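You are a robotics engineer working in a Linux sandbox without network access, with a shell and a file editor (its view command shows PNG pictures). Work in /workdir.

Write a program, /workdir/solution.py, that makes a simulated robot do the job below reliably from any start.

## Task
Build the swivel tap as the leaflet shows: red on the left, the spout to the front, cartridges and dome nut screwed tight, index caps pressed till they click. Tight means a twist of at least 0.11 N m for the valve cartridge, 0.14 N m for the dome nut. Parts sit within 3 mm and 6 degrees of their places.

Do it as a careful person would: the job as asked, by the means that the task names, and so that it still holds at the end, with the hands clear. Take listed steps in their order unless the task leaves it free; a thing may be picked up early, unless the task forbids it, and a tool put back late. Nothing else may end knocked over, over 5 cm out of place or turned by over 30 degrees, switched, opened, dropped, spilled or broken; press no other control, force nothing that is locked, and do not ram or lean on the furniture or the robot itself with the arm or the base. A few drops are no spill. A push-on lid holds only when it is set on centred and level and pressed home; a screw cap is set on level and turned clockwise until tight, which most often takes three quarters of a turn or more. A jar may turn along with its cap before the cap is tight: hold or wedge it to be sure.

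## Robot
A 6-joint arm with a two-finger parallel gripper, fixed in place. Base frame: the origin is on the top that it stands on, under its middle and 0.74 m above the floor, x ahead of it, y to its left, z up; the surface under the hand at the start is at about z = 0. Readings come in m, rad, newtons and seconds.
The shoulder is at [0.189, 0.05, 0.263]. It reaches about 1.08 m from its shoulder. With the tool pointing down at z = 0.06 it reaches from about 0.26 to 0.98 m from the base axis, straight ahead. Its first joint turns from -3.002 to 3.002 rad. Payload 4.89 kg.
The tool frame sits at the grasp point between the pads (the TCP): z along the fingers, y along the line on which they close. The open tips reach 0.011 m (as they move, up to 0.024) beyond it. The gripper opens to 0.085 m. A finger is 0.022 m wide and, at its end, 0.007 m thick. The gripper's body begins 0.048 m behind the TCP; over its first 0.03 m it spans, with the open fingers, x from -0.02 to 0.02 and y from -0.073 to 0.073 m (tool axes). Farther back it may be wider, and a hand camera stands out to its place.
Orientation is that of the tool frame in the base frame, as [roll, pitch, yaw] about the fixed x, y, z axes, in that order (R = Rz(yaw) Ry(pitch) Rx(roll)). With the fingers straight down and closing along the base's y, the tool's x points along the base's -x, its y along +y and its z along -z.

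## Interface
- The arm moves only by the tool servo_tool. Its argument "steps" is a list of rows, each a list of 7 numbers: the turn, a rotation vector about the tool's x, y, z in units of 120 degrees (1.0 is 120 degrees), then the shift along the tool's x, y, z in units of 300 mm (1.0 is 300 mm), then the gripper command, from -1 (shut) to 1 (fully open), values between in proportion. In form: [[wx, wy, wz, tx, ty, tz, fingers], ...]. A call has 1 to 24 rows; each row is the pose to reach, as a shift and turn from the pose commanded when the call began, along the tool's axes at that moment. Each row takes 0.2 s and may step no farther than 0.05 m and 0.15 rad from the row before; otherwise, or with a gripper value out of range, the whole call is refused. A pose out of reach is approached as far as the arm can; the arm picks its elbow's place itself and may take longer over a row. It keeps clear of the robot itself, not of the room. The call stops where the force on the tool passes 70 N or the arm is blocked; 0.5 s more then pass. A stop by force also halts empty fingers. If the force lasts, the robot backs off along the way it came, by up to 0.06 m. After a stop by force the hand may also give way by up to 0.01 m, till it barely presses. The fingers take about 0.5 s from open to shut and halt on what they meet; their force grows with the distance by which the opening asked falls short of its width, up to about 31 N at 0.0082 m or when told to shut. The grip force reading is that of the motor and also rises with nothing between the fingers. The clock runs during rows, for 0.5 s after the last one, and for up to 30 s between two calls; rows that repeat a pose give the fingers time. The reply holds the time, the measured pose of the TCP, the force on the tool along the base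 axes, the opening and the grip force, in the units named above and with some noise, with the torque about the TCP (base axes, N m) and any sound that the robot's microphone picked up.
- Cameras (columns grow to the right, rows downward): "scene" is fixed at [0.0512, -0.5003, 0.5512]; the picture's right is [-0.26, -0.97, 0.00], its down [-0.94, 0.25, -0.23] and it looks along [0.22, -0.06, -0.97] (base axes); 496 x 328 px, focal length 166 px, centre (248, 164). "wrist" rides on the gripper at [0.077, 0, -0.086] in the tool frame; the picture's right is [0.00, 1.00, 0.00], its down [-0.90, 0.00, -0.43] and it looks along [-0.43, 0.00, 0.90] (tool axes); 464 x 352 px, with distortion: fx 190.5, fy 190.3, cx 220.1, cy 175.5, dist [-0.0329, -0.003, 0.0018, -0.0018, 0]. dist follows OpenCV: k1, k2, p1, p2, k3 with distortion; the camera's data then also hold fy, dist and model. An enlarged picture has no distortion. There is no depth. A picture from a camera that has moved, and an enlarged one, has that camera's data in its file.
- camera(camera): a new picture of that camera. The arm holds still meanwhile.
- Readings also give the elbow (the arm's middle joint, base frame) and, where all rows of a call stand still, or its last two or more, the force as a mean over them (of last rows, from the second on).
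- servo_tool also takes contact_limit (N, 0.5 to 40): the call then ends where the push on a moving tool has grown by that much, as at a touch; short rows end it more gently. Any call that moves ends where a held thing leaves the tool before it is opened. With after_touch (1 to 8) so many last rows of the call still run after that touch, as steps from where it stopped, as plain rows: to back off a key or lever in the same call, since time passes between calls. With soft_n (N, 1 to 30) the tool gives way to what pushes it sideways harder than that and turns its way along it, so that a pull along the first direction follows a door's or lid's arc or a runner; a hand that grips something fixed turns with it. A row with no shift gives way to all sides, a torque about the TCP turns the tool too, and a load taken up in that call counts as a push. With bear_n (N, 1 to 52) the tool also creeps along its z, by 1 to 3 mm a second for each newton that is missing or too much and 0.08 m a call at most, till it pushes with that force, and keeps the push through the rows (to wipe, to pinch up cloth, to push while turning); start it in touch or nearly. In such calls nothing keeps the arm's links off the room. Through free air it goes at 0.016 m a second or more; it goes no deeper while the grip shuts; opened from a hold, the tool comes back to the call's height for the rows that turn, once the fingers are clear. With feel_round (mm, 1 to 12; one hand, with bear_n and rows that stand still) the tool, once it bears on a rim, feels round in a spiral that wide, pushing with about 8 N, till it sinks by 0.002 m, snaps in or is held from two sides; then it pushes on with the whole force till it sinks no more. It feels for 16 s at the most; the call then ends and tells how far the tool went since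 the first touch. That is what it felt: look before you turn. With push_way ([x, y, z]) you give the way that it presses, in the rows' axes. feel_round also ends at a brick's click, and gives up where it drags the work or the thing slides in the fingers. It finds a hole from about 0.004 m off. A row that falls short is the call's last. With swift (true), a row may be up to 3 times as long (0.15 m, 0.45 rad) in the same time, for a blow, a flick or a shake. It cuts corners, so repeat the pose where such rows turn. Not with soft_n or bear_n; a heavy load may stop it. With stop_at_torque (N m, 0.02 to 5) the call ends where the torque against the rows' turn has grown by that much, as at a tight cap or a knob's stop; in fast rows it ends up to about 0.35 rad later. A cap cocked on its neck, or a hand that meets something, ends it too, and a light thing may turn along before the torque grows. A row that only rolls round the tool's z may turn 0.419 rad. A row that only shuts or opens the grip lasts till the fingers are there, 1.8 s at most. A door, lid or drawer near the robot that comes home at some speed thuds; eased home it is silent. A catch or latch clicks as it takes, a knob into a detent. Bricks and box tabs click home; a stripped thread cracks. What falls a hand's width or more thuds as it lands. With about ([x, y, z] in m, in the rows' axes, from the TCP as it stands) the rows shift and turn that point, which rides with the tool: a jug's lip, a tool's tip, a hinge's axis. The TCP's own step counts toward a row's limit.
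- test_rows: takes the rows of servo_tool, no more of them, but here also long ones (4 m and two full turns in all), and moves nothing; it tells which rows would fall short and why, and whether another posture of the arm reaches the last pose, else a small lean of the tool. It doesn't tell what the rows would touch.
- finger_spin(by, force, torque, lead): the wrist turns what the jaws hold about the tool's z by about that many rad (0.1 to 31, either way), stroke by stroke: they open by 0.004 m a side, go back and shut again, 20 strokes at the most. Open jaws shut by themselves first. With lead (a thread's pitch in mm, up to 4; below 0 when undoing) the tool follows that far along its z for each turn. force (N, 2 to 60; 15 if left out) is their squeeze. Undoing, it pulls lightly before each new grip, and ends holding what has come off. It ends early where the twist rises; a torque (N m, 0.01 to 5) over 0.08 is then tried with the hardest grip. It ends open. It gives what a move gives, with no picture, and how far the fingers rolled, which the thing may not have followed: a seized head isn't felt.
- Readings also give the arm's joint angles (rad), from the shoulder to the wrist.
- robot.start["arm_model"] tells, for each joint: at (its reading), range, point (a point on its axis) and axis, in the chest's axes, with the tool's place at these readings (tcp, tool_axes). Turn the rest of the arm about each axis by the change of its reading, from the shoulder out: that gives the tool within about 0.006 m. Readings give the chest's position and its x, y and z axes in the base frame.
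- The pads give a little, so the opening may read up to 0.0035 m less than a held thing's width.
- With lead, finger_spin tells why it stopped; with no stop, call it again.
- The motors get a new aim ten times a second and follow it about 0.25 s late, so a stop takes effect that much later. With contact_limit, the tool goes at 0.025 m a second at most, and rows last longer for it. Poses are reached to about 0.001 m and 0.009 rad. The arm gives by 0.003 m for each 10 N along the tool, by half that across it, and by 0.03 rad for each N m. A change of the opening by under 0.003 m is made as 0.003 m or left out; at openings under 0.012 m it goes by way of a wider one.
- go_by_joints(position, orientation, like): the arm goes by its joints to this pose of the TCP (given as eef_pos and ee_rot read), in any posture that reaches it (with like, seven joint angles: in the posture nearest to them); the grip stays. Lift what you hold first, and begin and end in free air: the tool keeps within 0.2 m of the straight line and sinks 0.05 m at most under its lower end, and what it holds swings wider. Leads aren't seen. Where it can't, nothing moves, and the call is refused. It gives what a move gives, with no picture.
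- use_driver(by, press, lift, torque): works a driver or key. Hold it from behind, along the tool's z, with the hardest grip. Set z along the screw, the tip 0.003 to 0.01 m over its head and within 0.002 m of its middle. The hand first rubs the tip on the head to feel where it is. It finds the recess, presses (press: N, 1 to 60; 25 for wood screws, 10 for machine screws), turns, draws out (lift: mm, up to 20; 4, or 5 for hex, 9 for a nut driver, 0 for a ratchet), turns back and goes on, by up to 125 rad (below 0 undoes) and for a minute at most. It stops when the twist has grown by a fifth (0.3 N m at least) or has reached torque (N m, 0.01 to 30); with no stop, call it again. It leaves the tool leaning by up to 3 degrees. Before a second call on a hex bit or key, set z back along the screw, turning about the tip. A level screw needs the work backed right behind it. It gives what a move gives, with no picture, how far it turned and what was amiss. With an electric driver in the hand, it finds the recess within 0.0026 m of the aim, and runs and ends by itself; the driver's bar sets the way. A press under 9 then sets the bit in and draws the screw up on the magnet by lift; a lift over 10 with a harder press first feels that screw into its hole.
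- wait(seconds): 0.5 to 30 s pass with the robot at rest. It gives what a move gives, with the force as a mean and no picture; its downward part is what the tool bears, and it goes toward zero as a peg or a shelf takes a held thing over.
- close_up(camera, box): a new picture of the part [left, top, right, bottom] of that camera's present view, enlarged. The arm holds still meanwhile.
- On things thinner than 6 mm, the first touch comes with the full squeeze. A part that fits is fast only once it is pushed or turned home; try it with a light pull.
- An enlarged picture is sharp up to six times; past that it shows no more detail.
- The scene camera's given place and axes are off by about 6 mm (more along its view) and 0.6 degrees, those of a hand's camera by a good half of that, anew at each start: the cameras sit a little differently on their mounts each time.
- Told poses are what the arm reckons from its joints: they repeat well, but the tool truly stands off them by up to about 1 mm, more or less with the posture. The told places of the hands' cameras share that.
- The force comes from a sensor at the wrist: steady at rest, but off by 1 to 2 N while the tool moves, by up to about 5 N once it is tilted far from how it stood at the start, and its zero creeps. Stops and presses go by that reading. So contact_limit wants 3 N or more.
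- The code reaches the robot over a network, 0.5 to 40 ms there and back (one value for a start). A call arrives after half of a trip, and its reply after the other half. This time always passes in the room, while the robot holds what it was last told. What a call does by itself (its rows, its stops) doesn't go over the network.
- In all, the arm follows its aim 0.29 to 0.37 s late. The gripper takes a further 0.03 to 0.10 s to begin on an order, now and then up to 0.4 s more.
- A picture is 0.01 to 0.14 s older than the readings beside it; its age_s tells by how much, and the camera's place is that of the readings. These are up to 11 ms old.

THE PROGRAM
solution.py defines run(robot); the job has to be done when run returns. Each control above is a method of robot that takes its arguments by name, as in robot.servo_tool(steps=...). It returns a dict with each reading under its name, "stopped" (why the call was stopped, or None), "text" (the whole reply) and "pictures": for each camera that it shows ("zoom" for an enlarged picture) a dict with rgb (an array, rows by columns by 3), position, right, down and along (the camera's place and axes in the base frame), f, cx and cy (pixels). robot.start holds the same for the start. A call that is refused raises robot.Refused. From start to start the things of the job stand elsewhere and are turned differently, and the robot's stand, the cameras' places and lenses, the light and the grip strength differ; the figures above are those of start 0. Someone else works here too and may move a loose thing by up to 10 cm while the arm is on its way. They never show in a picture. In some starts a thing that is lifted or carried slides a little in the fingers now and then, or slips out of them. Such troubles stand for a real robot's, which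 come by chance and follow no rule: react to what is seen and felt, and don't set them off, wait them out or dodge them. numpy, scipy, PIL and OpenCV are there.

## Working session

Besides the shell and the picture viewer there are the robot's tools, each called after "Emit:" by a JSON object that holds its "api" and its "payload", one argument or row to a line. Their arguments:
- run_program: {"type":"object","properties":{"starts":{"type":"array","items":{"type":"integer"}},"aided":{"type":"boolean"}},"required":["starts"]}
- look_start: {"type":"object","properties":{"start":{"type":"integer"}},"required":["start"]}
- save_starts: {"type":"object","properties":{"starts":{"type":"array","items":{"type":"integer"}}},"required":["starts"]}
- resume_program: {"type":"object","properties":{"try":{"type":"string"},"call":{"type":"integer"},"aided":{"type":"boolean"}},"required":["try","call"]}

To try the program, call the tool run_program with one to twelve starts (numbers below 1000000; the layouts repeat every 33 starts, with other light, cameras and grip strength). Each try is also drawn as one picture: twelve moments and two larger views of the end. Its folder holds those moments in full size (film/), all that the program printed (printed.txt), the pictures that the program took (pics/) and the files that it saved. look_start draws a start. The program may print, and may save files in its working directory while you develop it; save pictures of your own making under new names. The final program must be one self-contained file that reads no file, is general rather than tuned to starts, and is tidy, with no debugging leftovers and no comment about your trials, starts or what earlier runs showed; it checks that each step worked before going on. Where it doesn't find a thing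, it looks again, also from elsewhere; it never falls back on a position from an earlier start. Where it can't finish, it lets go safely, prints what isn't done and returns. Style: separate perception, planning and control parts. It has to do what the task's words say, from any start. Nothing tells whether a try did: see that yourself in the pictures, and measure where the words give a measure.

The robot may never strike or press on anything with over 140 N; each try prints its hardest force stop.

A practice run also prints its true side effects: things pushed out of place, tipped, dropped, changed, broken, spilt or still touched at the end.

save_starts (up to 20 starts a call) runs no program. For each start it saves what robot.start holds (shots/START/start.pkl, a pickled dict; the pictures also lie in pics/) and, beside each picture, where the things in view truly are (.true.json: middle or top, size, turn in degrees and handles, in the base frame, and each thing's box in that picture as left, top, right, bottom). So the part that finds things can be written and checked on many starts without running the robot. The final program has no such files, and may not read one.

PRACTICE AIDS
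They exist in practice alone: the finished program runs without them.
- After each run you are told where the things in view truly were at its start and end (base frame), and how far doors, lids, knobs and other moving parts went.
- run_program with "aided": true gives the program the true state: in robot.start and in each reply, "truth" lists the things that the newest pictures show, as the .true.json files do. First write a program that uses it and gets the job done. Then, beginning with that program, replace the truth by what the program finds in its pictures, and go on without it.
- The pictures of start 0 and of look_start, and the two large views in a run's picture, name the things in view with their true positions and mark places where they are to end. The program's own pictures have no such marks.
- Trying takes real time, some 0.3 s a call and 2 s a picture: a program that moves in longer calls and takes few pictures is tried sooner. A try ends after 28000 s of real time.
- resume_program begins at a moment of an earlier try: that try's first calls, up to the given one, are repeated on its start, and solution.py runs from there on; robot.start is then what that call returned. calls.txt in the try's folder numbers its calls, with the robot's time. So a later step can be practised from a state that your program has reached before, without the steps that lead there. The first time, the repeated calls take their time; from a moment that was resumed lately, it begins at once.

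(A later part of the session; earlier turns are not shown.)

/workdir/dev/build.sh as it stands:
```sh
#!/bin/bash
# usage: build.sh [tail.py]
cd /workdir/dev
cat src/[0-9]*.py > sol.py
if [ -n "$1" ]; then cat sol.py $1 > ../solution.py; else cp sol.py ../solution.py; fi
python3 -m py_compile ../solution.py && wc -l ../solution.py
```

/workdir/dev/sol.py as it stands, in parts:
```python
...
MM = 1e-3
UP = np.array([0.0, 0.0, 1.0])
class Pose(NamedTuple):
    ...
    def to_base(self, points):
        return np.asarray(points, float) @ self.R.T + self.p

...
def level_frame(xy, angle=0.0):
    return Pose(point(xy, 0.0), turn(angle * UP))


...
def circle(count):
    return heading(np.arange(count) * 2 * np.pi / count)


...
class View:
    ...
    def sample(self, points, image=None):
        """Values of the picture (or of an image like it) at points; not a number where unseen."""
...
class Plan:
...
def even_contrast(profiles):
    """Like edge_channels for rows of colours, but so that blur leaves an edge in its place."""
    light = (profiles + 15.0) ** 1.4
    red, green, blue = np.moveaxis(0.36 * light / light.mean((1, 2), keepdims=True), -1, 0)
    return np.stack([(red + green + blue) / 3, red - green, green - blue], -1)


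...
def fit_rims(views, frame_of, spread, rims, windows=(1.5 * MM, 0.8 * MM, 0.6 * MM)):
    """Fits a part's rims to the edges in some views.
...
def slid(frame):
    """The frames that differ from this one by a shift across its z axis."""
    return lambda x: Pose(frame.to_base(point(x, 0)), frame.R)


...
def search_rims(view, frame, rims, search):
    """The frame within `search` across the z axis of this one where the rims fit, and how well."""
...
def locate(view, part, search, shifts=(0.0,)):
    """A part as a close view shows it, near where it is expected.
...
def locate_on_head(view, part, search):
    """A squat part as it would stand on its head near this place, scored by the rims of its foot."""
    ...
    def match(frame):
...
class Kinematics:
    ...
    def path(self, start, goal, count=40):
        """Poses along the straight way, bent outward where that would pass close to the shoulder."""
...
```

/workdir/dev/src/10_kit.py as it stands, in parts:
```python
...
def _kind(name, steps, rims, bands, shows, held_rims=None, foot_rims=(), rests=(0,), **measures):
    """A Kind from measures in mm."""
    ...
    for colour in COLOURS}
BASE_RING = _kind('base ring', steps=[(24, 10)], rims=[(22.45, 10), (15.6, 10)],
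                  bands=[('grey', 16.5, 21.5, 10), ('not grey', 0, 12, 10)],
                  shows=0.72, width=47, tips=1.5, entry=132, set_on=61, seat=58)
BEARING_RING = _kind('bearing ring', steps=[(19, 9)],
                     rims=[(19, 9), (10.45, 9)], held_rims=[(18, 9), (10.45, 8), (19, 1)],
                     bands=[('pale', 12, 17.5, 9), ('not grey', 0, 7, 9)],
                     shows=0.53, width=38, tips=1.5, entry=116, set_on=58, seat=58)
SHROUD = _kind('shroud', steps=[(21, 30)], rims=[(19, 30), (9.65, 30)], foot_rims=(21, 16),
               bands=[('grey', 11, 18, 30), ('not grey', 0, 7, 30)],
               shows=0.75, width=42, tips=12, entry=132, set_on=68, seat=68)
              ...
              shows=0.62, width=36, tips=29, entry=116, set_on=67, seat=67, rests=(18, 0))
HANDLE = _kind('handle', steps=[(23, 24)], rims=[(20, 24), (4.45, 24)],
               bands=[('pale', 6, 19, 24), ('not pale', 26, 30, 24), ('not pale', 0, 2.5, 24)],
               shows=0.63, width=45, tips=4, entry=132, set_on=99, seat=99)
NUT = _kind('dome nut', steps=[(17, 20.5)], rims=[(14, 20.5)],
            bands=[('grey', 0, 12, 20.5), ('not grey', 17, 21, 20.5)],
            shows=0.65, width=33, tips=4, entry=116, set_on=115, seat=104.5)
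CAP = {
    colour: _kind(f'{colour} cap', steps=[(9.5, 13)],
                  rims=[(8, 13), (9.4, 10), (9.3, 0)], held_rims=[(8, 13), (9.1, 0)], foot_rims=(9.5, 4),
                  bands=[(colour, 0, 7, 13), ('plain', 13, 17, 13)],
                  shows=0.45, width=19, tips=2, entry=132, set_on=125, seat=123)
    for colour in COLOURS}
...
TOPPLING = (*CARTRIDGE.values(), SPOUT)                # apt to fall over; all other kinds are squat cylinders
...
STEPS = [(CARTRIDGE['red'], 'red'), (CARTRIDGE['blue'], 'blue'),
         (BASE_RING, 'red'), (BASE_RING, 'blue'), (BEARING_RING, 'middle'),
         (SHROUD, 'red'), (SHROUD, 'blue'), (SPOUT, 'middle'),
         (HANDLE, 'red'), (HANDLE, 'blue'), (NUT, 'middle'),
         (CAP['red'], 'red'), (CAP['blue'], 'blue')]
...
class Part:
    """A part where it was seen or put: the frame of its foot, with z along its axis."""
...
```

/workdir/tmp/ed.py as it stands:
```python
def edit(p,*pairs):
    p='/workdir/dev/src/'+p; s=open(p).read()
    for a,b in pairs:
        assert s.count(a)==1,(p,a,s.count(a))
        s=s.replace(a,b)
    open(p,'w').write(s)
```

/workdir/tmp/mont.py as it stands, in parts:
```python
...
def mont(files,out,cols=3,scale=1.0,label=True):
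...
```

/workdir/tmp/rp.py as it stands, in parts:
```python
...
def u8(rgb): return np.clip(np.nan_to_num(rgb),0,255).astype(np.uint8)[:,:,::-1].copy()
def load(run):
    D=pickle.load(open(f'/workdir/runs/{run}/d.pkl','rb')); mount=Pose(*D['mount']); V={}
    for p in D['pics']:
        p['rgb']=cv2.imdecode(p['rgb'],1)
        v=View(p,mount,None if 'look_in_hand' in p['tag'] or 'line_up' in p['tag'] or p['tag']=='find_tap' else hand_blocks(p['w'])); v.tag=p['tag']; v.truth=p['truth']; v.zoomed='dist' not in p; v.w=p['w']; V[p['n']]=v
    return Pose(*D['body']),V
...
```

```bash
cd /workdir; cat dev/exp_flip.py; cat tmp/rp.py; grep -h FLIP runs/030_*/log.txt | grep -v close | sed 's/.*FLIP//' | cut -c1-400
```

```text
def run(robot):
    robot=Rec(robot); _R[:]=[robot]; job=Job(robot)
    def tr(name,c):
        T=[u for u in robot.truth or [] if np.linalg.norm(np.array(u['centre'])-c)<0.04]; return [(u['name'],u['centre'],u['yaw'],u['tilt']) for u in T]
    try:
        job.find_tap(); job.calibrate(); job.survey(); B=job.bench
        for kind in (CAP['red'],SHROUD,NUT,HANDLE,BASE_RING,BEARING_RING):
            part=next(p for p in B.loose if p.kind is kind)
            try:
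                job.approach(part); part.frame=part.turned_over().frame
                def ap(part):
                    grip=job.go(job.planner.grips(job.arm.aim,part)).grip; job.arm.set_opening(grip.opening); return grip
                job.approach=ap
                for stage in range(3):
                    job.pick(part); use=job.load.grip.use; job.set_down(); part=B.loose[-1]
                    seen=job.look_from_sides(part,B.loose[:-1])
                    _log('FLIP',kind.name,use,'#',robot.n,_d(part),_f(part.middle),'->',_d(seen),seen and _f(seen.middle),tr(kind.name,part.middle))
                    if use=='stand': break
                    if seen is not None: part.frame=seen.frame
                job.go(job.planner.grips(job.arm.aim,part)); job.view_of(part,8*MM); _log('FLIP close',robot.n)
            except Trouble as e: _log('FLIP fail',e); job.let_go()
            finally: job.__dict__.pop('approach',None)
    except Exception: _log(_tb.format_exc()); print(_tb.format_exc()[-600:])
    finally:
        b=job.bench.body
        _pk.dump(dict(pics=robot.pics,body=None if b is None else tuple(b),mount=tuple(job.camera.mount)),open('d.pkl','wb'))
import sys,time,pickle,glob; sys.path[:0]=['/workdir/dev','/workdir/tmp']
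from sol import *; from mont import mont
def u8(rgb): return np.clip(np.nan_to_num(rgb),0,255).astype(np.uint8)[:,:,::-1].copy()
def load(run):
    D=pickle.load(open(f'/workdir/runs/{run}/d.pkl','rb')); mount=Pose(*D['mount']); V={}
    for p in D['pics']:
        p['rgb']=cv2.imdecode(p['rgb'],1)
        v=View(p,mount,None if 'look_in_hand' in p['tag'] or 'line_up' in p['tag'] or p['tag']=='find_tap' else hand_blocks(p['w'])); v.tag=p['tag']; v.truth=p['truth']; v.zoomed='dist' not in p; v.w=p['w']; V[p['n']]=v
    return Pose(*D['body']),V
def draw(v,parts=(),label=''):
    im=u8(v.rgb)
    for q in parts:
        for r,h in q.kind.rims:
            for x,y in v.project(q.frame.to_base(circle(24)*r+h*UP)): cv2.circle(im,(int(x),int(y)),1,(0,255,0),-1)
    cv2.putText(im,label,(3,16),0,0.55,(0,255,255),1); return im
if __name__=='__main__':   # cols scale run:n,n,n ...
    ims=[]
    for a in sys.argv[3:]:
        run,ns=a.split(':'); b,V=load(run)
        ims+=[draw(V[int(n)],(),f'{run} #{n}') for n in ns.split(',')]
    mont(ims,'/workdir/tmp/a.png',int(sys.argv[1]),float(sys.argv[2]))
 red cap lay # 78 <red cap [560.2, -101.1, 9.5] lean 90.0 yaw 150.0 s 1.00> [563.5, -95.5, 9.5] -> <red cap [560.9, -99.5, 9.1] lean 91.0 yaw 153.3 s 0.86> [563.8, -93.7, 9.0] [('index cap', [0.564, -0.094, 0.009], 156.0, 87)]
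 shroud lay # 127 <shroud [720.2, 375.9, 21.0] lean 90.0 yaw 30.0 s 1.00> [727.7, 362.9, 21.0] -> <shroud [718.7, 374.8, 19.9] lean 90.5 yaw 30.5 s 0.79> [726.4, 361.9, 19.7] [('valve shroud', [0.726, 0.362, 0.021], -150.0, 90)]
 shroud stand # 153 <shroud [755.6, 411.2, 0.0] lean 0.0 yaw 0.0 s 1.00> [755.6, 411.2, 15.0] -> <shroud [754.4, 404.2, 5.1] lean 11.5 yaw 91.6 s 0.70> [756.2, 406.6, 19.8] [('valve shroud', [0.757, 0.408, 0.015], -180.0, 180)]
 dome nut lay # 187 <dome nut [560.6, 75.7, 17.0] lean 90.0 yaw -60.0 s 1.00> [551.7, 70.6, 17.0] -> <dome nut [558.7, 76.3, 15.5] lean 89.8 yaw -54.9 s 0.69> [550.3, 70.4, 15.6] [('dome nut', [0.551, 0.071, 0.017], -59.0, 90)]
 dome nut stand # 220 <dome nut [631.4, 146.3, 0.0] lean 0.0 yaw 0.0 s 1.00> [631.4, 146.3, 10.2] -> <dome nut [631.1, 144.8, 24.7] lean 169.2 yaw 102.5 s 0.88> [633.0, 145.2, 14.6] []
 handle lay # 252 <handle [437.4, 411.8, 23.0] lean 90.0 yaw 90.0 s 1.00> [449.4, 411.8, 23.0] -> <handle [437.4, 418.9, 24.1] lean 90.4 yaw 88.3 s 0.85> [449.4, 418.6, 24.0] []
 handle stand # 284 <handle [472.9, 447.1, 0.0] lean 0.0 yaw 0.0 s 1.00> [472.9, 447.1, 12.0] -> <handle [467.9, 450.6, 0.2] lean 1.6 yaw -157.6 s 0.84> [468.2, 450.4, 12.2] []
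 base ring lay # 324 <base ring [755.4, 305.1, 24.0] lean 90.0 yaw 180.0 s 1.00> [755.4, 310.1, 24.0] -> <base ring [755.8, 307.1, 23.0] lean 90.2 yaw 179.6 s 0.72> [755.8, 312.1, 23.0] []
 base ring stand # 352 <base ring [808.5, 322.7, 0.0] lean 0.0 yaw 0.0 s 1.00> [808.5, 322.7, 5.0] -> <base ring [807.8, 322.3, 5.4] lean 11.9 yaw 50.3 s 0.50> [808.7, 322.8, 10.3] []
 bearing ring lay # 392 <bearing ring [702.8, 499.7, 19.0] lean 90.0 yaw 30.0 s 1.00> [705.0, 495.8, 19.0] -> <bearing ring [705.0, 500.7, 20.6] lean 90.2 yaw 29.3 s 0.89> [707.2, 496.8, 20.6] []
 bearing ring stand # 420 <bearing ring [667.4, 464.4, 0.0] lean 0.0 yaw 0.0 s 1.00> [667.4, 464.4, 4.5] -> <bearing ring [671.3, 465.4, 0.0] lean 0.0 yaw 0.0 s 0.97> [671.3, 465.4, 4.5] []
 red cap lay # 86 <red cap [599.6, -368.4, 9.5] lean 90.0 yaw 90.0 s 1.00> [606.1, -368.4, 9.5] -> <red cap [599.8, -368.9, 10.5] lean 90.3 yaw 93.4 s 0.87> [606.2, -368.5, 10.5] [('index cap', [0.606, -0.368, 0.009], -90.0, 90)]
 red cap stand # 110 <red cap [649.6, -368.5, 0.0] lean 0.0 yaw 0.0 s 1.00> [649.6, -368.5, 6.5] -> <red cap [654.0, -370.5, 13.0] lean 180.0 yaw 0.0 s 0.83> [654.0, -370.5, 6.5] [('index cap', [0.654, -0.37, 0.006], -114.0, 180)]
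 shroud lay # 142 <shroud [575.2, 6.6, 21.0] lean 90.0 yaw -60.0 s 1.00> [562.2, -0.9, 21.0] -> <shroud [578.2, -0.3, 19.7] lean 90.2 yaw -60.2 s 0.83> [565.2, -7.8, 19.6] [('valve shroud', [0.565, -0.007, 0.02], -60.0, 90)]
 shroud stand # 170 <shroud [525.2, 6.7, 0.0] lean 0.0 yaw 0.0 s 1.00> [525.2, 6.7, 15.0] -> <shroud [520.3, 6.0, 4.7] lean 10.2 yaw 43.7 s 0.70> [522.2, 4.2, 19.5] [('valve shroud', [0.523, 0.004, 0.015], -105.0, 180)]
 dome nut lay # 199 <dome nut [299.8, -293.0, 17.0] lean 90.0 yaw -30.0 s 1.00> [294.6, -301.8, 17.0] -> <dome nut [301.7, -294.8, 16.4] lean 92.3 yaw -34.7 s 0.71> [295.8, -303.3, 15.9] [('dome nut', [0.298, -0.304, 0.017], -30.0, 90)]
 dome nut stand # 227 <dome nut [424.6, -393.2, 0.0] lean 0.0 yaw 0.0 s 1.00> [424.6, -393.2, 10.2] -> <dome nut [424.2, -396.5, 4.4] lean 11.4 yaw 62.2 s 0.88> [425.1, -394.6, 14.4] [('dome nut', [0.426, -0.393, 0.01], -15.0, 180)]
 handle lay # 265 <handle [749.7, -343.7, 23.0] lean 90.0 yaw 150.0 s 1.00> [755.7, -333.3, 23.0] -> <handle [748.7, -343.3, 23.7] lean 90.3 yaw 151.4 s 0.85> [754.5, -332.8, 23.6] [('fluted handle', [0.755, -0.332, 0.023], 150.0, 90)]
 handle stand # 290 <handle [774.8, -293.7, 0.0] lean 0.0 yaw 0.0 s 1.00> [774.8, -293.7, 12.0] -> <handle [784.7, -286.6, 26.2] lean 172.8 yaw -126.9 s 0.85> [783.5, -285.7, 14.3] [('fluted handle', [0.784, -0.286, 0.012], 145.0, 180)]
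 base ring lay # 325 <base ring [850.0, -118.8, 24.0] lean 90.0 yaw 150.0 s 1.00> [852.5, -114.5, 24.0] -> <base ring [848.5, -118.7, 22.8] lean 90.0 yaw 150.3 s 0.73> [851.0, -114.4, 22.8] [('base ring', [0.85, -0.113, 0.024], -30.0, 90)]
 base ring stand # 355 <base ring [850.1, -68.8, 0.0] lean 0.0 yaw 0.0 s 1.00> [850.1, -68.8, 5.0] -> <base ring [848.6, -70.4, 5.2] lean 13.7 yaw 3.9 s 0.51> [849.7, -69.9, 10.1] [('base ring', [0.85, -0.069, 0.005], 25.0, 180)]
 bearing ring lay # 396 <bearing ring [774.9, -193.7, 19.0] lean 90.0 yaw 30.0 s 1.00> [777.2, -197.6, 19.0] -> <bearing ring [774.1, -192.6, 20.5] lean 90.4 yaw 29.5 s 0.94> [776.3, -196.5, 20.5] [('bearing ring', [0.777, -0.196, 0.019], -151.0, 90)]
 bearing ring stand # 423 <bearing ring [824.9, -193.8, 0.0] lean 0.0 yaw 0.0 s 1.00> [824.9, -193.8, 4.5] -> <bearing ring [826.6, -196.7, 0.0] lean 0.0 yaw 0.0 s 0.98> [826.6, -196.7, 4.5] [('bearing ring', [0.827, -0.196, 0.005], -75.0, 180)]
```

```bash
cd /workdir; cat dev/trace.py; cat dev/inject.py; ls runs/030_start39 runs/030_start39/pics | head -20
```

```text
import pickle as _pk, time as _tm, traceback as _tb
_LOG=open('log.txt','w')
def _log(*a): print(*a,file=_LOG,flush=True)
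def _f(x,k=1e3): return np.round(np.asarray(x,float)*k,1).tolist()
class Rec:
    def __init__(s,r): s._r=r; s.pics=[]; s.start=r.start; s.Refused=r.Refused; s.truth=r.start.get('truth',[]); s.n=0; s.w=r.start['opening']; s.t=0; s.tag=[]
    def __getattr__(s,n):
        f=getattr(s._r,n)
        def g(**k):
            rep=f(**k); s.n+=1
            if 'truth' in rep and rep.get('pictures'): s.truth=rep['truth']
            if n=='test_rows':
                if 'row' in str(rep.get('would fall short','')): _log('      #%d refused'%s.n,str(rep['would fall short'])[:110])
            elif 'eef_pos' in rep:
                s.w=rep['opening']; s.t=rep['t']
                heard=[l for l in rep['text'].splitlines() if l.startswith(('heard','fingers rolled','the tool went'))]
                o={a:b for a,b in k.items() if a!='steps'}
                _log('      #%d %.0fs'%(s.n,rep['t']),n[:6],len(k.get('steps',[])),o or '',_f(rep['eef_pos']),'F',rep['force'],'w',_f(rep['opening']),rep['grip_force'],*heard,(rep['stopped'] or '')[:130].replace('the force on the tool changed by as much as was asked; the commanded pose now lies on the row\'s line, as far along as the tool got','touch')[:130])
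            if n in('camera','close_up'):
                for c,p in rep.get('pictures',{}).items(): s.pics.append({**p,'rgb':cv2.imencode('.png',p['rgb'])[1],'tag':'/'.join(s.tag),'w':s.w,'n':s.n,'truth':rep.get('truth')})
            return rep
        return g
def _d(a):
    if isinstance(a,Part): return f'<{a.kind.name} {_f(a.frame.p)} lean {np.degrees(lean(a.frame)):.1f} yaw {np.degrees(bearing(a.frame.R[:,0])):.1f} s {a.score:.2f}>'
    if isinstance(a,Kind): return a.name
    if isinstance(a,Grip): return f'<grip {a.use} {_f(a.opening)} tilt {np.degrees(np.arccos(np.clip(-a.hold.R[2,2],-1,1))):.0f}>'
    if isinstance(a,Option): return f'<opt {a.cost:.2f} {_f(a.above.p)} {_d(a.grip)}>'
    if isinstance(a,str): return a
    return ''
def _wrap(name):
    f=getattr(Job,name)
    def g(self,*a,**k):
        r=self.arm.robot; r.tag.append(name); t=_tm.process_time()
        if name not in('go','look_closely','look_in_hand'): _log('  '*len(r.tag)+name,*map(_d,a))
        try: out=f(self,*a,**k)
        except Trouble as e: _log('  '*len(r.tag)+'!! '+name,e); raise
        finally: r.tag.pop()
        if name in('go','look_closely'): _log('  '*len(r.tag)+'  '+name,'#%d'%r.n,*map(_d,a),'->',_d(out),'%.1fs'%(_tm.process_time()-t))
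        if name=='look_closely' and r.truth:
            c=a[0].frame.to_base([0.0615,0,0.0305] if a[0].kind is SPOUT else [0,0,a[0].kind.height/2]); u=min(r.truth,key=lambda u:np.linalg.norm(u['centre']-c)); _log('          truth',u['name'],u['centre'],u['yaw'],u['tilt'])
        if name=='survey':
            for p in self.bench.loose: _log('       ',_d(p))
        if name=='calibrate': _log('     mount',_f(self.camera.mount.p-CAMERA_MOUNT.p),'body',_f(self.bench.body.p),np.degrees(bearing(self.bench.body.R[:,0])))
        return out
    setattr(Job,name,g)
for _n in 'seek_fallen look_from_sides go_high take_again aim_spout swing_spout grasp look_in_hand build go withdraw find_tap calibrate survey look_closely make_room fetch pick set_down let_go recover line_up set_on fasten press_home check_seat'.split():
    if hasattr(Job,_n): _wrap(_n)
_locate=locate_held
def locate_held(view,part):
    o=_locate(view,part); d=(o.frame.p-part.frame.p)@view.tool.R
    _log('          held #%d'%_R[0].n,_d(part),'->',_d(o),'moved',_f(d),'SLID' if np.linalg.norm(d)>2*MM or o.score<0.85 else '')
    return o
_aim=find_tube
def find_tube(views,hub,*a):
    o=_aim(views,hub,*a)
    if a: _log('          spout',_d(o),[(u['yaw'],u['tilt']) for u in _R[0].truth if 'spout' in u['name']])
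    return o
_ly=locate_fallen
def locate_fallen(views,g,*a):
    o=_ly(views,g,*a); _log('          fallen',len(views),'guess',_d(g),'->',_d(o),'centre',o and _f(o.frame.to_base([0.0615,0,0.0305] if o.kind is SPOUT else [0,0,o.kind.height/2])),[(u['centre'],u['yaw'],u['tilt']) for u in _R[0].truth if np.linalg.norm(np.array(u['centre'])-(o or g).middle)<0.04]); return o
_lo=locate
def locate(view,part,*a):
    o=_lo(view,part,*a); t=_R[0].tag
    if t and t[-1]=='grasp':
        c=part.frame.to_base([0.0615,0,0.0305] if part.kind is SPOUT else [0,0,part.kind.height/2]); u=min(_R[0].truth or [dict(name='',centre=[0,0,0],yaw=0,tilt=0)],key=lambda u:np.linalg.norm(u['centre']-c))
        _log('          close #%d'%_R[0].n,_d(part),'->',_d(o),'head %.2f'%locate_on_head(view,part,8*MM).score,'truth',u['centre'],u['yaw'],u['tilt'])
    return o
_R=[]
def run(robot):
    robot=Rec(robot); _R[:]=[robot]; job=Job(robot)
    try: job.run()
    except Exception: _log(_tb.format_exc()); print(_tb.format_exc()[-600:])
    finally:
        b=job.bench.body
        _pk.dump(dict(pics=robot.pics,body=None if b is None else tuple(b),mount=tuple(job.camera.mount)),open('d.pkl','wb'))
        print('calls',robot.n,'t',robot.t,'cpu',round(_tm.process_time()))


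# ---- practice only: lets go of a carried part after a set path length ----
class Inject:
    def __init__(s,r): s._r=r; s.start=r.start; s.Refused=r.Refused; s.left=None; s.where=None; s.width=0.04
    def __getattr__(s,n): return getattr(s._r,n)
    def servo_tool(s,steps,**k):
        if s.left is None or steps[0][6]>-0.99: return s._r.servo_tool(steps=steps,**k)
        P=np.array([[0,0,0]]+[r[3:6] for r in steps])*0.3; c=np.cumsum(np.linalg.norm(np.diff(P,axis=0),axis=1))
        if c[-1]<s.left: s.left-=c[-1]; return s._r.servo_tool(steps=steps,**k)
        i=int(np.argmax(c>=s.left)); s.left=None
        g=min(1.0,2*(s.width+0.012)/0.085-1)
        rows=[list(r) for r in steps[:i+3]]
        for r in rows[i:]: r[6]=g
        rep=s._r.servo_tool(steps=rows); s.where=rep['eef_pos']
        rep=s._r.servo_tool(steps=[[0,0,0,0,0,0,-1]]*3); rep=dict(rep); rep['stopped']='stopped: the held thing left the tool (injected)'
        return rep
runs/030_start39:
calls.txt
d.pkl
film
film.png
log.txt
pics
printed.txt
solution.py

runs/030_start39/pics:
000_scene.json
000_scene.png
000_wrist.json
000_wrist.png
001_scene.json
001_scene.png
002_wrist.json
002_wrist.png
008_zoom.json
```

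```bash
cd /workdir/tmp; python3 rp.py 4 1.0 030_start45:113,173,230,293,358,426 030_start39:156,223,287,355,423,78
```

```text
(no output)
```

View /workdir/tmp/a.png

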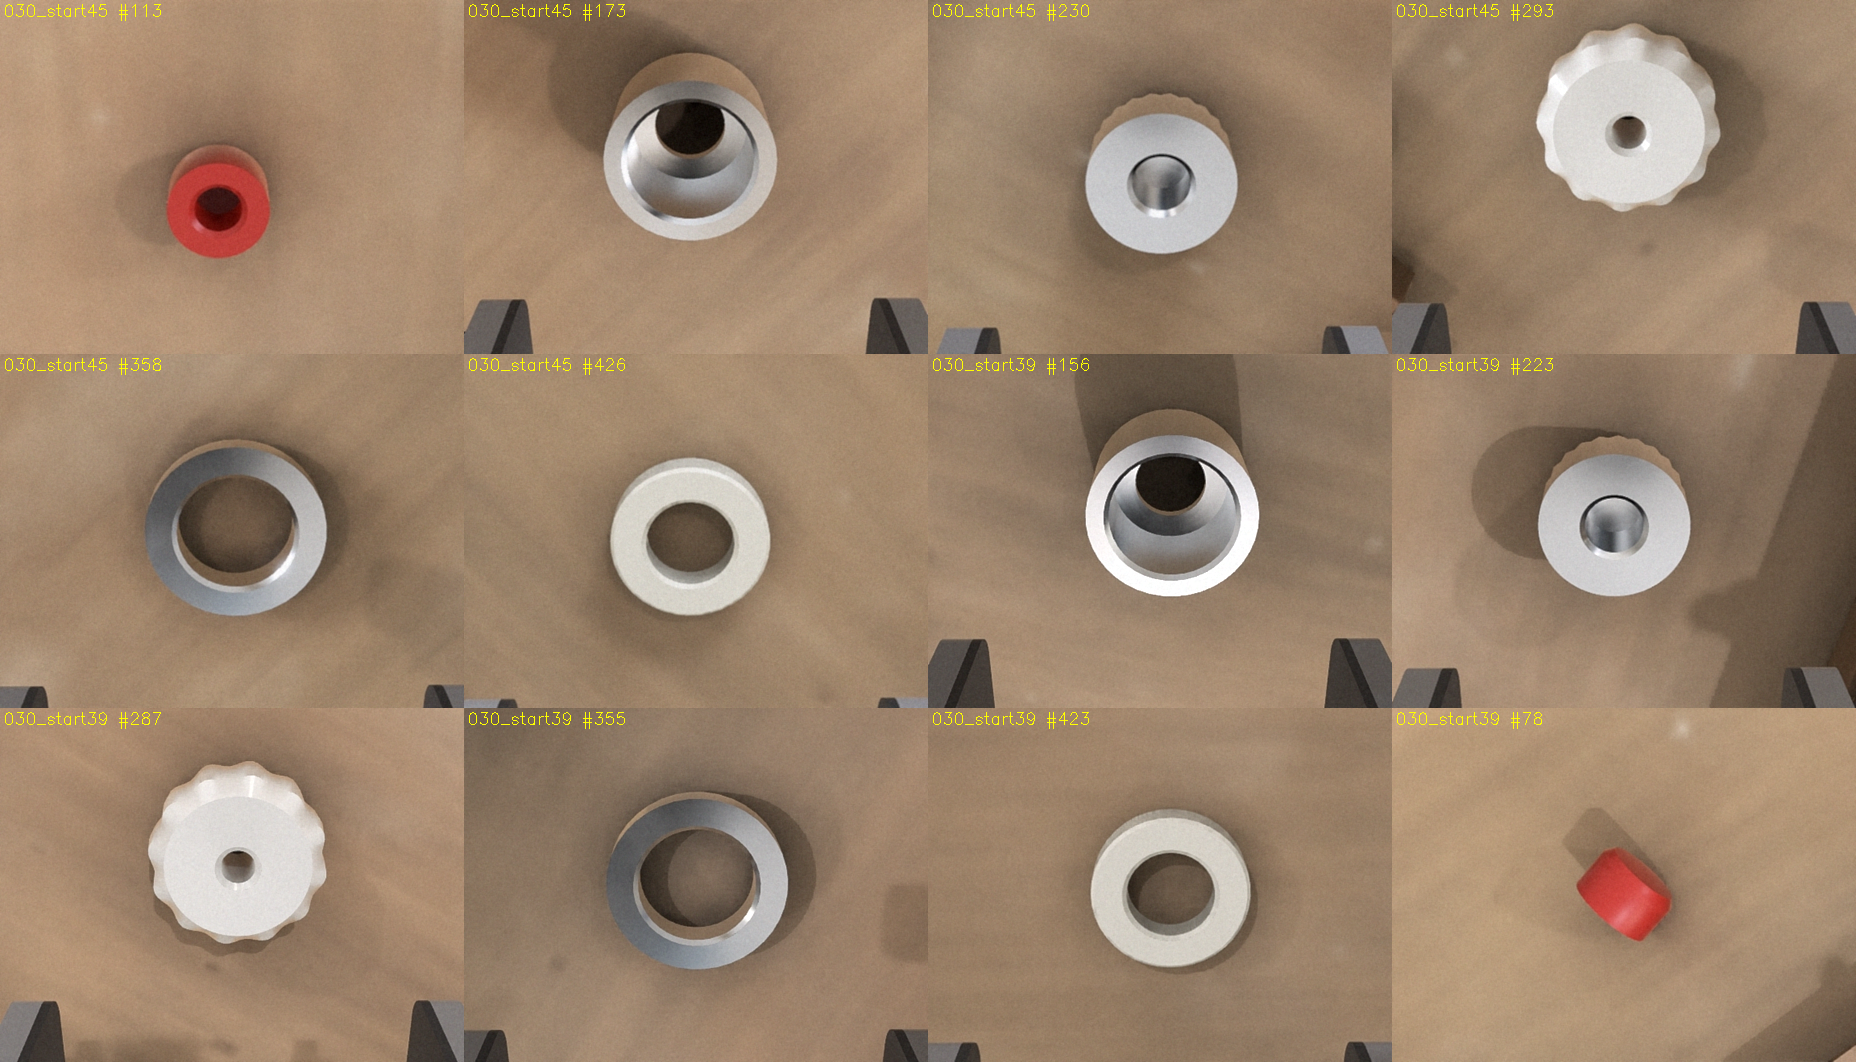

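```bash
cd /workdir/tmp; cat > t60.py <<'E'
from rp import *
cases={'030_start45':[(113,CAP['red'],(654,-370)),(173,SHROUD,(523,4)),(230,NUT,(426,-393)),(293,HANDLE,(784,-286)),(358,BASE_RING,(850,-69)),(426,BEARING_RING,(827,-196))],
'030_start39':[(156,SHROUD,(757,408)),(223,NUT,(633,145)),(287,HANDLE,(468,450)),(355,BASE_RING,(808.7,322.8)),(423,BEARING_RING,(671.3,465.4))]}
guess={CAP['red']:(9.5,),SHROUD:(21,),NUT:(16,),HANDLE:(17.5,),BASE_RING:(24,),BEARING_RING:(19,)}
for run,cs in cases.items():
    b,V=load(run)
    for n,k,xy in cs:
        v=V[n]; f=level_frame(np.array(xy)*MM)
        best=None
        for r in np.arange(-1.5,1.6,0.25)+guess[k][0]:
            fr,s=search_rims(v,f,[(r*MM,k.height)],3*MM)
            if best is None or s>best[0]: best=(s,r,fr)
        s,r,fr=best
        rs=np.arange(2,26,0.1)*MM
        prof=v.sample(fr.to_base(circle(64)[:,None]*rs[:,None]+k.height*UP))
        sl=np.linalg.norm(ndimage.gaussian_filter1d(even_contrast(np.nan_to_num(prof)),1.5,axis=1,order=1),axis=-1)
        m=np.median(sl,0)
        pk=[(round(rs[i]*1e3,1),round(m[i]*100,1)) for i in range(1,len(m)-1) if m[i]>m[i-1] and m[i]>=m[i+1] and m[i]>0.003]
        print(run,n,k.name,round(s,2),r,np.round(fr.p*1e3,1),pk)
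E
python3 t60.py | sed 's/np.float[0-9]*//g'
```

```text
030_start45 113 red cap 0.99 9.5 [ 654.1 -370.2    0. ] [((2.5), (0.4)), ((2.7), (0.3)), ((4.2), (2.8)), ((4.4), (2.5)), ((5.4), (1.7)), ((8.3), (0.3)), ((9.5), (4.5)), ((10.6), (0.4)), ((10.9), (0.4)), ((11.1), (0.4)), ((11.8), (0.4)), ((12.0), (0.4)), ((12.6), (0.4)), ((13.3), (0.3)), ((14.0), (0.4)), ((14.2), (0.3)), ((14.8), (0.3)), ((15.3), (0.3)), ((16.9), (0.3)), ((17.7), (0.3)), ((18.6), (0.3)), ((19.1), (0.3)), ((20.7), (0.3)), ((21.2), (0.3)), ((22.4), (0.3)), ((24.1), (0.3)), ((24.6), (0.3)), ((25.0), (0.3)), ((25.4), (0.3))]
030_start45 173 shroud 0.99 21.25 [523.1   3.6   0. ] [((3.0), (0.4)), ((3.9), (0.4)), ((4.4), (0.4)), ((5.0), (0.3)), ((5.4), (0.3)), ((5.7), (0.3)), ((6.3), (0.3)), ((7.2), (0.3)), ((7.9), (0.3)), ((8.5), (0.3)), ((8.7), (0.3)), ((9.1), (0.3)), ((9.9), (0.4)), ((10.1), (0.4)), ((10.5), (0.3)), ((10.7), (0.3)), ((10.9), (0.3)), ((11.4), (0.3)), ((14.1), (0.3)), ((14.3), (0.3)), ((14.5), (0.3)), ((15.4), (1.3)), ((15.6), (1.2)), ((16.1), (0.5)), ((16.9), (3.2)), ((21.2), (3.9))]
030_start45 230 dome nut 0.99 17.0 [ 425.6 -394.1    0. ] [((3.1), (0.4)), ((3.6), (0.4)), ((3.8), (0.4)), ((4.0), (0.4)), ((4.3), (0.4)), ((5.0), (0.3)), ((6.3), (1.5)), ((6.7), (1.5)), ((7.8), (3.0)), ((17.0), (4.9))]
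030_start45 293 handle 0.81 19.0 [ 784.  -286.6    0. ] [((2.8), (0.4)), ((4.1), (1.5)), ((4.5), (1.0)), ((4.8), (0.4)), ((6.0), (1.0)), ((19.0), (1.4))]
030_start45 358 base ring 0.99 24.0 [849.3 -70.2   0. ] [((3.5), (0.3)), ((9.2), (0.3)), ((10.9), (0.3)), ((11.2), (0.3)), ((11.4), (0.3)), ((13.8), (0.3)), ((15.2), (2.6)), ((15.9), (0.7)), ((16.9), (3.2)), ((17.8), (0.3)), ((18.8), (0.3)), ((19.0), (0.3)), ((19.3), (0.3)), ((20.1), (0.3)), ((21.7), (0.3)), ((22.4), (0.3)), ((22.7), (0.3)), ((24.0), (4.4)), ((25.4), (0.4)), ((25.6), (0.4))]
030_start45 426 bearing ring 0.94 19.0 [ 826.5 -196.6    0. ] [((7.8), (0.3)), ((8.8), (0.3)), ((9.6), (0.4)), ((10.5), (5.3)), ((11.5), (0.8)), ((11.7), (0.7)), ((12.1), (0.3)), ((18.1), (0.6)), ((18.9), (4.2)), ((20.7), (0.3)), ((21.4), (0.3))]
030_start39 156 shroud 0.99 21.25 [757.1 407.8   0. ] [((14.7), (0.4)), ((15.3), (1.2)), ((15.7), (0.8)), ((15.9), (0.7)), ((16.2), (0.4)), ((16.8), (6.9)), ((21.2), (8.4))]
030_start39 223 dome nut 0.99 17.0 [632.5 145.1   0. ] [((2.7), (0.4)), ((3.7), (0.6)), ((4.1), (0.5)), ((4.8), (0.4)), ((5.1), (0.3)), ((5.9), (0.8)), ((6.1), (0.9)), ((6.3), (0.9)), ((6.8), (1.0)), ((7.8), (5.9)), ((8.4), (0.3)), ((17.0), (5.3))]
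030_start39 287 handle 0.59 19.0 [468.3 450.2   0. ] [((2.9), (0.4)), ((4.1), (1.7)), ((6.0), (0.9)), ((19.0), (1.0))]
030_start39 355 base ring 0.98 24.0 [808.7 322.9   0. ] [((3.8), (0.3)), ((8.2), (0.3)), ((11.5), (0.4)), ((12.3), (0.3)), ((12.5), (0.3)), ((12.8), (0.3)), ((15.3), (1.7)), ((15.6), (0.9)), ((16.8), (3.6)), ((17.7), (0.3)), ((20.0), (0.3)), ((23.9), (4.2)), ((25.2), (0.3)), ((25.5), (0.3))]
030_start39 423 bearing ring 0.92 18.75 [670.8 465.5   0. ] [((10.5), (5.6)), ((11.4), (1.0)), ((11.8), (0.5)), ((18.9), (4.5)), ((20.2), (0.3))]
```

```bash
cd /workdir; grep -h -A3 " grasp " runs/028_start41/log.txt | head -12 | cut -c1-220; grep -h "look_closely" runs/028_start41/log.txt | head -5 | cut -c1-220;  grep -h "close #" runs/029*/log.txt | head -5 | cut -c1-220; ls runs | sed -n '90,200p' | tr '\n' ' '; cat tmp/ed.py; cat tmp/sm.sh
```

```text
        grasp <red cartridge [879.7, 43.9, 6.0] lean 0.0 yaw 0.0 s 0.73>
      #60 84s servo_ 17  [879.6, 44.5, 118.9] F [-0.3, -0.3, 0.3] w 85.3 0.0 
          go #60  -> <opt 0.04 [879.7, 43.9, 118.9] <grip fit 36.0 tilt 0>> 0.0s
      #61 85s servo_ 1  [879.6, 44.4, 118.9] F [-0.5, -0.1, 0.1] w 36.5 0.1 
--
        grasp <red cartridge [880.6, 43.8, 6.0] lean 0.0 yaw 0.0 s 0.61>
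      #114 169s servo_ 7  [881.1, 44.4, 119.1] F [-0.2, -0.1, 0.2] w 8.0 0.0 
          go #114  -> <opt 0.01 [880.6, 43.8, 118.9] <grip fit 36.0 tilt 0>> 0.0s
      #115 170s servo_ 1  [881.3, 43.4, 119.1] F [0.1, -0.4, 0.3] w 36.0 0.2 
--
        grasp <blue cartridge [825.5, 43.0, 6.0] lean 0.0 yaw 0.0 s 0.63>
      #142 293s servo_ 17  [825.4, 42.5, 118.4] F [0.0, 0.5, 0.6] w 33.3 0.1 
          look_closely #62 <red cartridge [879.7, 43.9, 6.0] lean 0.0 yaw 0.0 s 0.73>   -> <red cartridge [879.7, 43.7, 6.0] lean 0.0 yaw 0.0 s 0.98> 0.1s
          look_closely #116 <red cartridge [880.6, 43.8, 6.0] lean 0.0 yaw 0.0 s 0.61>   -> <red cartridge [880.8, 43.9, 6.0] lean 0.0 yaw 0.0 s 0.97> 0.1s
      look_closely #140 <red cartridge [473.2, -80.8, 62.0] lean 0.0 yaw -90.0 s 1.00>   -> <red cartridge [472.8, -81.0, 62.0] lean 0.0 yaw -90.0 s 0.96> 0.0s
          look_closely #144 <blue cartridge [825.5, 43.0, 6.0] lean 0.0 yaw 0.0 s 0.63>   -> <blue cartridge [824.9, 42.2, 6.0] lean 0.0 yaw 0.0 s 0.98> 0.1s
      look_closely #164 <blue cartridge [625.2, -80.9, 62.0] lean 0.0 yaw -90.0 s 1.00>   -> <blue cartridge [624.9, -80.8, 62.0] lean 0.0 yaw -90.0 s 0.96> 0.0s
027_start13 027_start15 027_start18 027_start2 027_start3 028_start36 028_start41 028_start43 028_start46 028_start48 028_start51 029_start34 029_start37 029_start38 029_start39 029_start44 029_start45 030_start39 030_start45 def edit(p,*pairs):
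    p='/workdir/dev/src/'+p; s=open(p).read()
    for a,b in pairs:
        assert s.count(a)==1,(p,a,s.count(a))
        s=s.replace(a,b)
    open(p,'w').write(s)
#!/bin/bash
# summary of a batch: sm.sh 020
for d in $(ls -d /workdir/runs/$1_* | sort -V); do echo "== $(basename $d) $(tail -1 $d/printed.txt | cut -c1-80)"; grep -n '!! \|SLID\|Traceback\|Error\|swing_spout\|take_again\|feel_round' $d/log.txt | awk '{$1=$1};1' | awk -F'!! [a-z_]* ' '{ if (NF>1) { if ($2==last) next; last=$2 } else last=""; print}' | sed 's/held \(#[0-9]*\) <\([a-z ]*\)\[.*-> <.*lean/held \1 \2 lean/; s/yaw [-0-9.]* //' | cut -c1-150 | head -${2:-8}; done
```

```bash
cd /workdir/tmp; python3 - <<'E'
from ed import edit
edit('10_kit.py',
("""BASE_RING = _kind('base ring', steps=[(24, 10)], rims=[(22.45, 10), (15.6, 10)],
""","""BASE_RING = _kind('base ring', steps=[(24, 10)], rims=[(22.45, 10), (15.6, 10)], foot_rims=(24, 16.85),
"""),
("foot_rims=(21, 16)","foot_rims=(21.2, 16.85)"),
("rims=[(20, 24), (4.45, 24)],\n","rims=[(20, 24), (4.45, 24)], foot_rims=(19, 6),\n"),
("rims=[(14, 20.5)],\n","rims=[(14, 20.5)], foot_rims=(17, 7.8),\n"),
("foot_rims=(9.5, 4)","foot_rims=(9.5, 4.3)"))
E
../dev/build.sh; cat > t61.py <<'E'
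from rp import *
import re,os
K={k.name:k for k,_ in STEPS}
out=[]
for run in sorted(os.listdir('/workdir/runs')):
    if run[:3] not in ('023','025','026','027','028'): continue
    if not os.path.exists(f'/workdir/runs/{run}/d.pkl'): continue
    b,V=load(run)
    for l in open(f'/workdir/runs/{run}/log.txt'):
        m=re.match(r'\s+look_closely #(\d+) .*-> <([a-z ]+) \[(.*?)\] lean ([\d.]+) yaw \S+ s ([\d.]+)',l)
        if not m: continue
        n=int(m[1]); k=K[m[2]]
        if n not in V or not V[n].tag.split('/')[-2].startswith('grasp') or k in TOPPLING or float(m[5])<0.55: continue
        v=V[n]; p=Part(k,level_frame(np.array(eval(m[3]))*MM))
        out.append((run,n,k.name,{kk:getattr(v,kk) for kk in ('rgb','focal','centre','distortion','tool','camera','clear','covers')} if 0 else None,p.frame.p,float(m[5]),locate_on_head(v,p,8*MM).score))
pickle.dump(out,open('up.pkl','wb'))
for k in K:
    a=np.array([(o[5],o[6]) for o in out if o[2]==k])
    if len(a): print(k,len(a),'up',np.percentile(a[:,0],[0,5,50]).round(2),'head',np.percentile(a[:,1],[50,95,100]).round(2),'max diff',(a[:,1]-a[:,0]).max().round(2))
cases={'030_start45':[(113,CAP['red'],(654,-370)),(173,SHROUD,(523,4)),(230,NUT,(426,-393)),(293,HANDLE,(784,-286)),(358,BASE_RING,(850,-69)),(426,BEARING_RING,(827,-196))],
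'030_start39':[(156,SHROUD,(757,408)),(223,NUT,(633,145)),(287,HANDLE,(468,450)),(355,BASE_RING,(808.7,322.8)),(423,BEARING_RING,(671.3,465.4))]}
for run,cs in cases.items():
    b,V=load(run)
    for n,k,xy in cs:
        p=Part(k,level_frame(np.array(xy)*MM))
        print(run,k.name,[(round(locate(V[j],p,8*MM,()).score,2),round(locate(V[j],p,8*MM).score,2),round(locate_on_head(V[j],p,8*MM).score,2)) for j in sorted(V) if n-12<=j<=n])
E
time python3 t61.py | sed 's/np.float[0-9]*//g'
```

```text
2199 ../solution.py
base ring 32 up [0.97 0.98 0.99] head [0.42 0.46 0.5 ] max diff -0.49
bearing ring 26 up [0.93 0.94 0.97] head [0. 0. 0.] max diff -0.93
shroud 25 up [0.96 0.98 0.99] head [0.32 0.36 0.41] max diff -0.55
handle 29 up [0.77 0.81 0.87] head [0.24 0.26 0.26] max diff -0.54
dome nut 12 up [0.97 0.98 0.98] head [0.23 0.28 0.31] max diff -0.67
red cap 12 up [0.78 0.79 0.83] head [0.4  0.52 0.57] max diff -0.32
blue cap 12 up [0.6  0.68 0.8 ] head [0.38 0.53 0.55] max diff -0.22
030_start45 red cap [((0.46), (0.46), (0.99)), ((0.47), (0.47), (0.93)), ((0.46), (0.46), (0.93)), ((0.45), (0.66), (0.89))]
030_start45 shroud [((0.32), (0.32), (0.9)), ((0.37), (0.37), (0.85)), ((0.43), (0.43), (0.97)), ((0.37), (0.37), (0.91))]
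030_start45 dome nut [((0.24), (0.24), (0.94)), ((0.36), (0.36), (0.94)), ((0.37), (0.37), (0.93)), ((0.39), (0.39), (0.9))]
030_start45 handle [((0.49), (0.67), (0.48)), ((0.55), (0.71), (0.64)), ((0.48), (0.48), (0.53)), ((0.4), (0.76), (0.71))]
030_start45 base ring [((0.4), (0.4), (0.85)), ((0.4), (0.4), (0.92)), ((0.37), (0.71), (0.99)), ((0.43), (0.74), (0.96))]
030_start45 bearing ring [((0.98), (0.98), 0.0), ((0.98), (0.98), 0.0), ((0.97), (0.97), 0.0)]
030_start39 shroud [((0.29), (0.29), (0.85)), ((0.39), (0.39), (0.84)), ((0.43), (0.43), (0.93)), ((0.42), (0.42), (0.99))]
030_start39 dome nut [((0.22), (0.22), (0.9)), ((0.4), (0.4), (0.99)), ((0.37), (0.37), (0.94)), ((0.37), (0.37), (0.95))]
030_start39 handle [((0.45), (0.45), (0.61)), ((0.45), (0.45), (0.61)), ((0.46), (0.46), (0.61)), ((0.54), (0.73), (0.59))]
030_start39 base ring [((0.42), (0.42), (0.85)), ((0.39), (0.66), (0.91)), ((0.36), (0.71), (0.98)), ((0.41), (0.75), (0.98))]
030_start39 bearing ring [((0.97), (0.97), 0.0), ((0.97), (0.97), 0.0), ((0.98), (0.98), 0.0), ((0.96), (0.96), 0.0)]
real	0m21.946s
user	0m20.179s
sys	0m1.250s
```

```bash
cd /workdir/tmp; cat > t62.py <<'E'
from rp import *
up=pickle.load(open('up.pkl','rb'))
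ims=[]; last=None
def prof(v,p,k=BEARING_RING):
    fr,s=search_rims(v,level_frame(p),k.rims,3*MM)
    rs=np.arange(2,26,0.1)*MM
    prof=v.sample(fr.to_base(circle(64)[:,None]*rs[:,None]+k.height*UP))
    sl=np.linalg.norm(ndimage.gaussian_filter1d(even_contrast(np.nan_to_num(prof)),1.5,axis=1,order=1),axis=-1)
    m=np.median(sl,0)
    return [(round(rs[i]*1e3,1),round(m[i]*100,1)) for i in range(1,len(m)-1) if m[i]>m[i-1] and m[i]>=m[i+1] and m[i]>0.005],[round(fit_rims([v],slid(fr),(0.1*MM,0.1*MM),[(r*MM,9*MM)],(0.4*MM,))[1],2) for r in (11.6,11.9)]
for o in [o for o in up if o[2]=='bearing ring'][:8]:
    b,V=load(o[0]); print(o[0],prof(V[o[1]],o[4])); ims.append(u8(V[o[1]].rgb))
for run,n,xy in (('030_start45',426,(827,-196)),('030_start39',423,(671,465))):
    b,V=load(run); print(run,prof(V[n],np.array(xy)*MM)); ims.append(u8(V[n].rgb))
mont(ims,'a.png',5,0.8)
E
python3 t62.py | sed 's/np.float[0-9]*//g'
```

```text
023_start35 ([((10.5), (5.4)), ((11.6), (1.3)), ((18.1), (1.1)), ((19.0), (4.2))], [(0.48), (0.42)])
023_start40 ([((10.5), (4.3)), ((11.4), (0.8)), ((18.2), (0.9)), ((19.0), (3.8))], [(0.39), (0.22)])
023_start42 ([((10.5), (6.3)), ((11.4), (0.9)), ((18.2), (0.6)), ((18.9), (5.4))], [(0.36), (0.09)])
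023_start49 ([((10.5), (5.7)), ((11.4), (1.5)), ((18.4), (1.2)), ((18.9), (4.5))], [(0.51), (0.13)])
026_start1 ([((10.5), (6.1)), ((11.4), (1.2)), ((18.3), (0.6)), ((18.9), (4.9))], [(0.55), (0.21)])
026_start11 ([((10.5), (7.6)), ((11.0), (0.6)), ((11.4), (1.0)), ((18.3), (0.7)), ((18.9), (5.4))], [(0.61), (0.24)])
026_start15 ([((10.4), (4.8)), ((11.4), (1.4)), ((18.2), (1.2)), ((18.8), (4.1))], [(0.52), (0.11)])
026_start18 ([((10.5), (8.3)), ((11.0), (0.5)), ((11.4), (1.0)), ((11.7), (0.5)), ((18.4), (0.8)), ((18.9), (6.3))], [(0.62), (0.22)])
030_start45 ([((10.5), (5.3)), ((11.4), (0.7)), ((11.7), (0.6)), ((18.1), (0.6)), ((18.9), (4.2))], [(0.45), (0.11)])
030_start39 ([((10.5), (5.9)), ((11.4), (1.1)), ((11.8), (0.5)), ((18.2), (0.7)), ((18.9), (4.6))], [(0.55), (0.22)])
```

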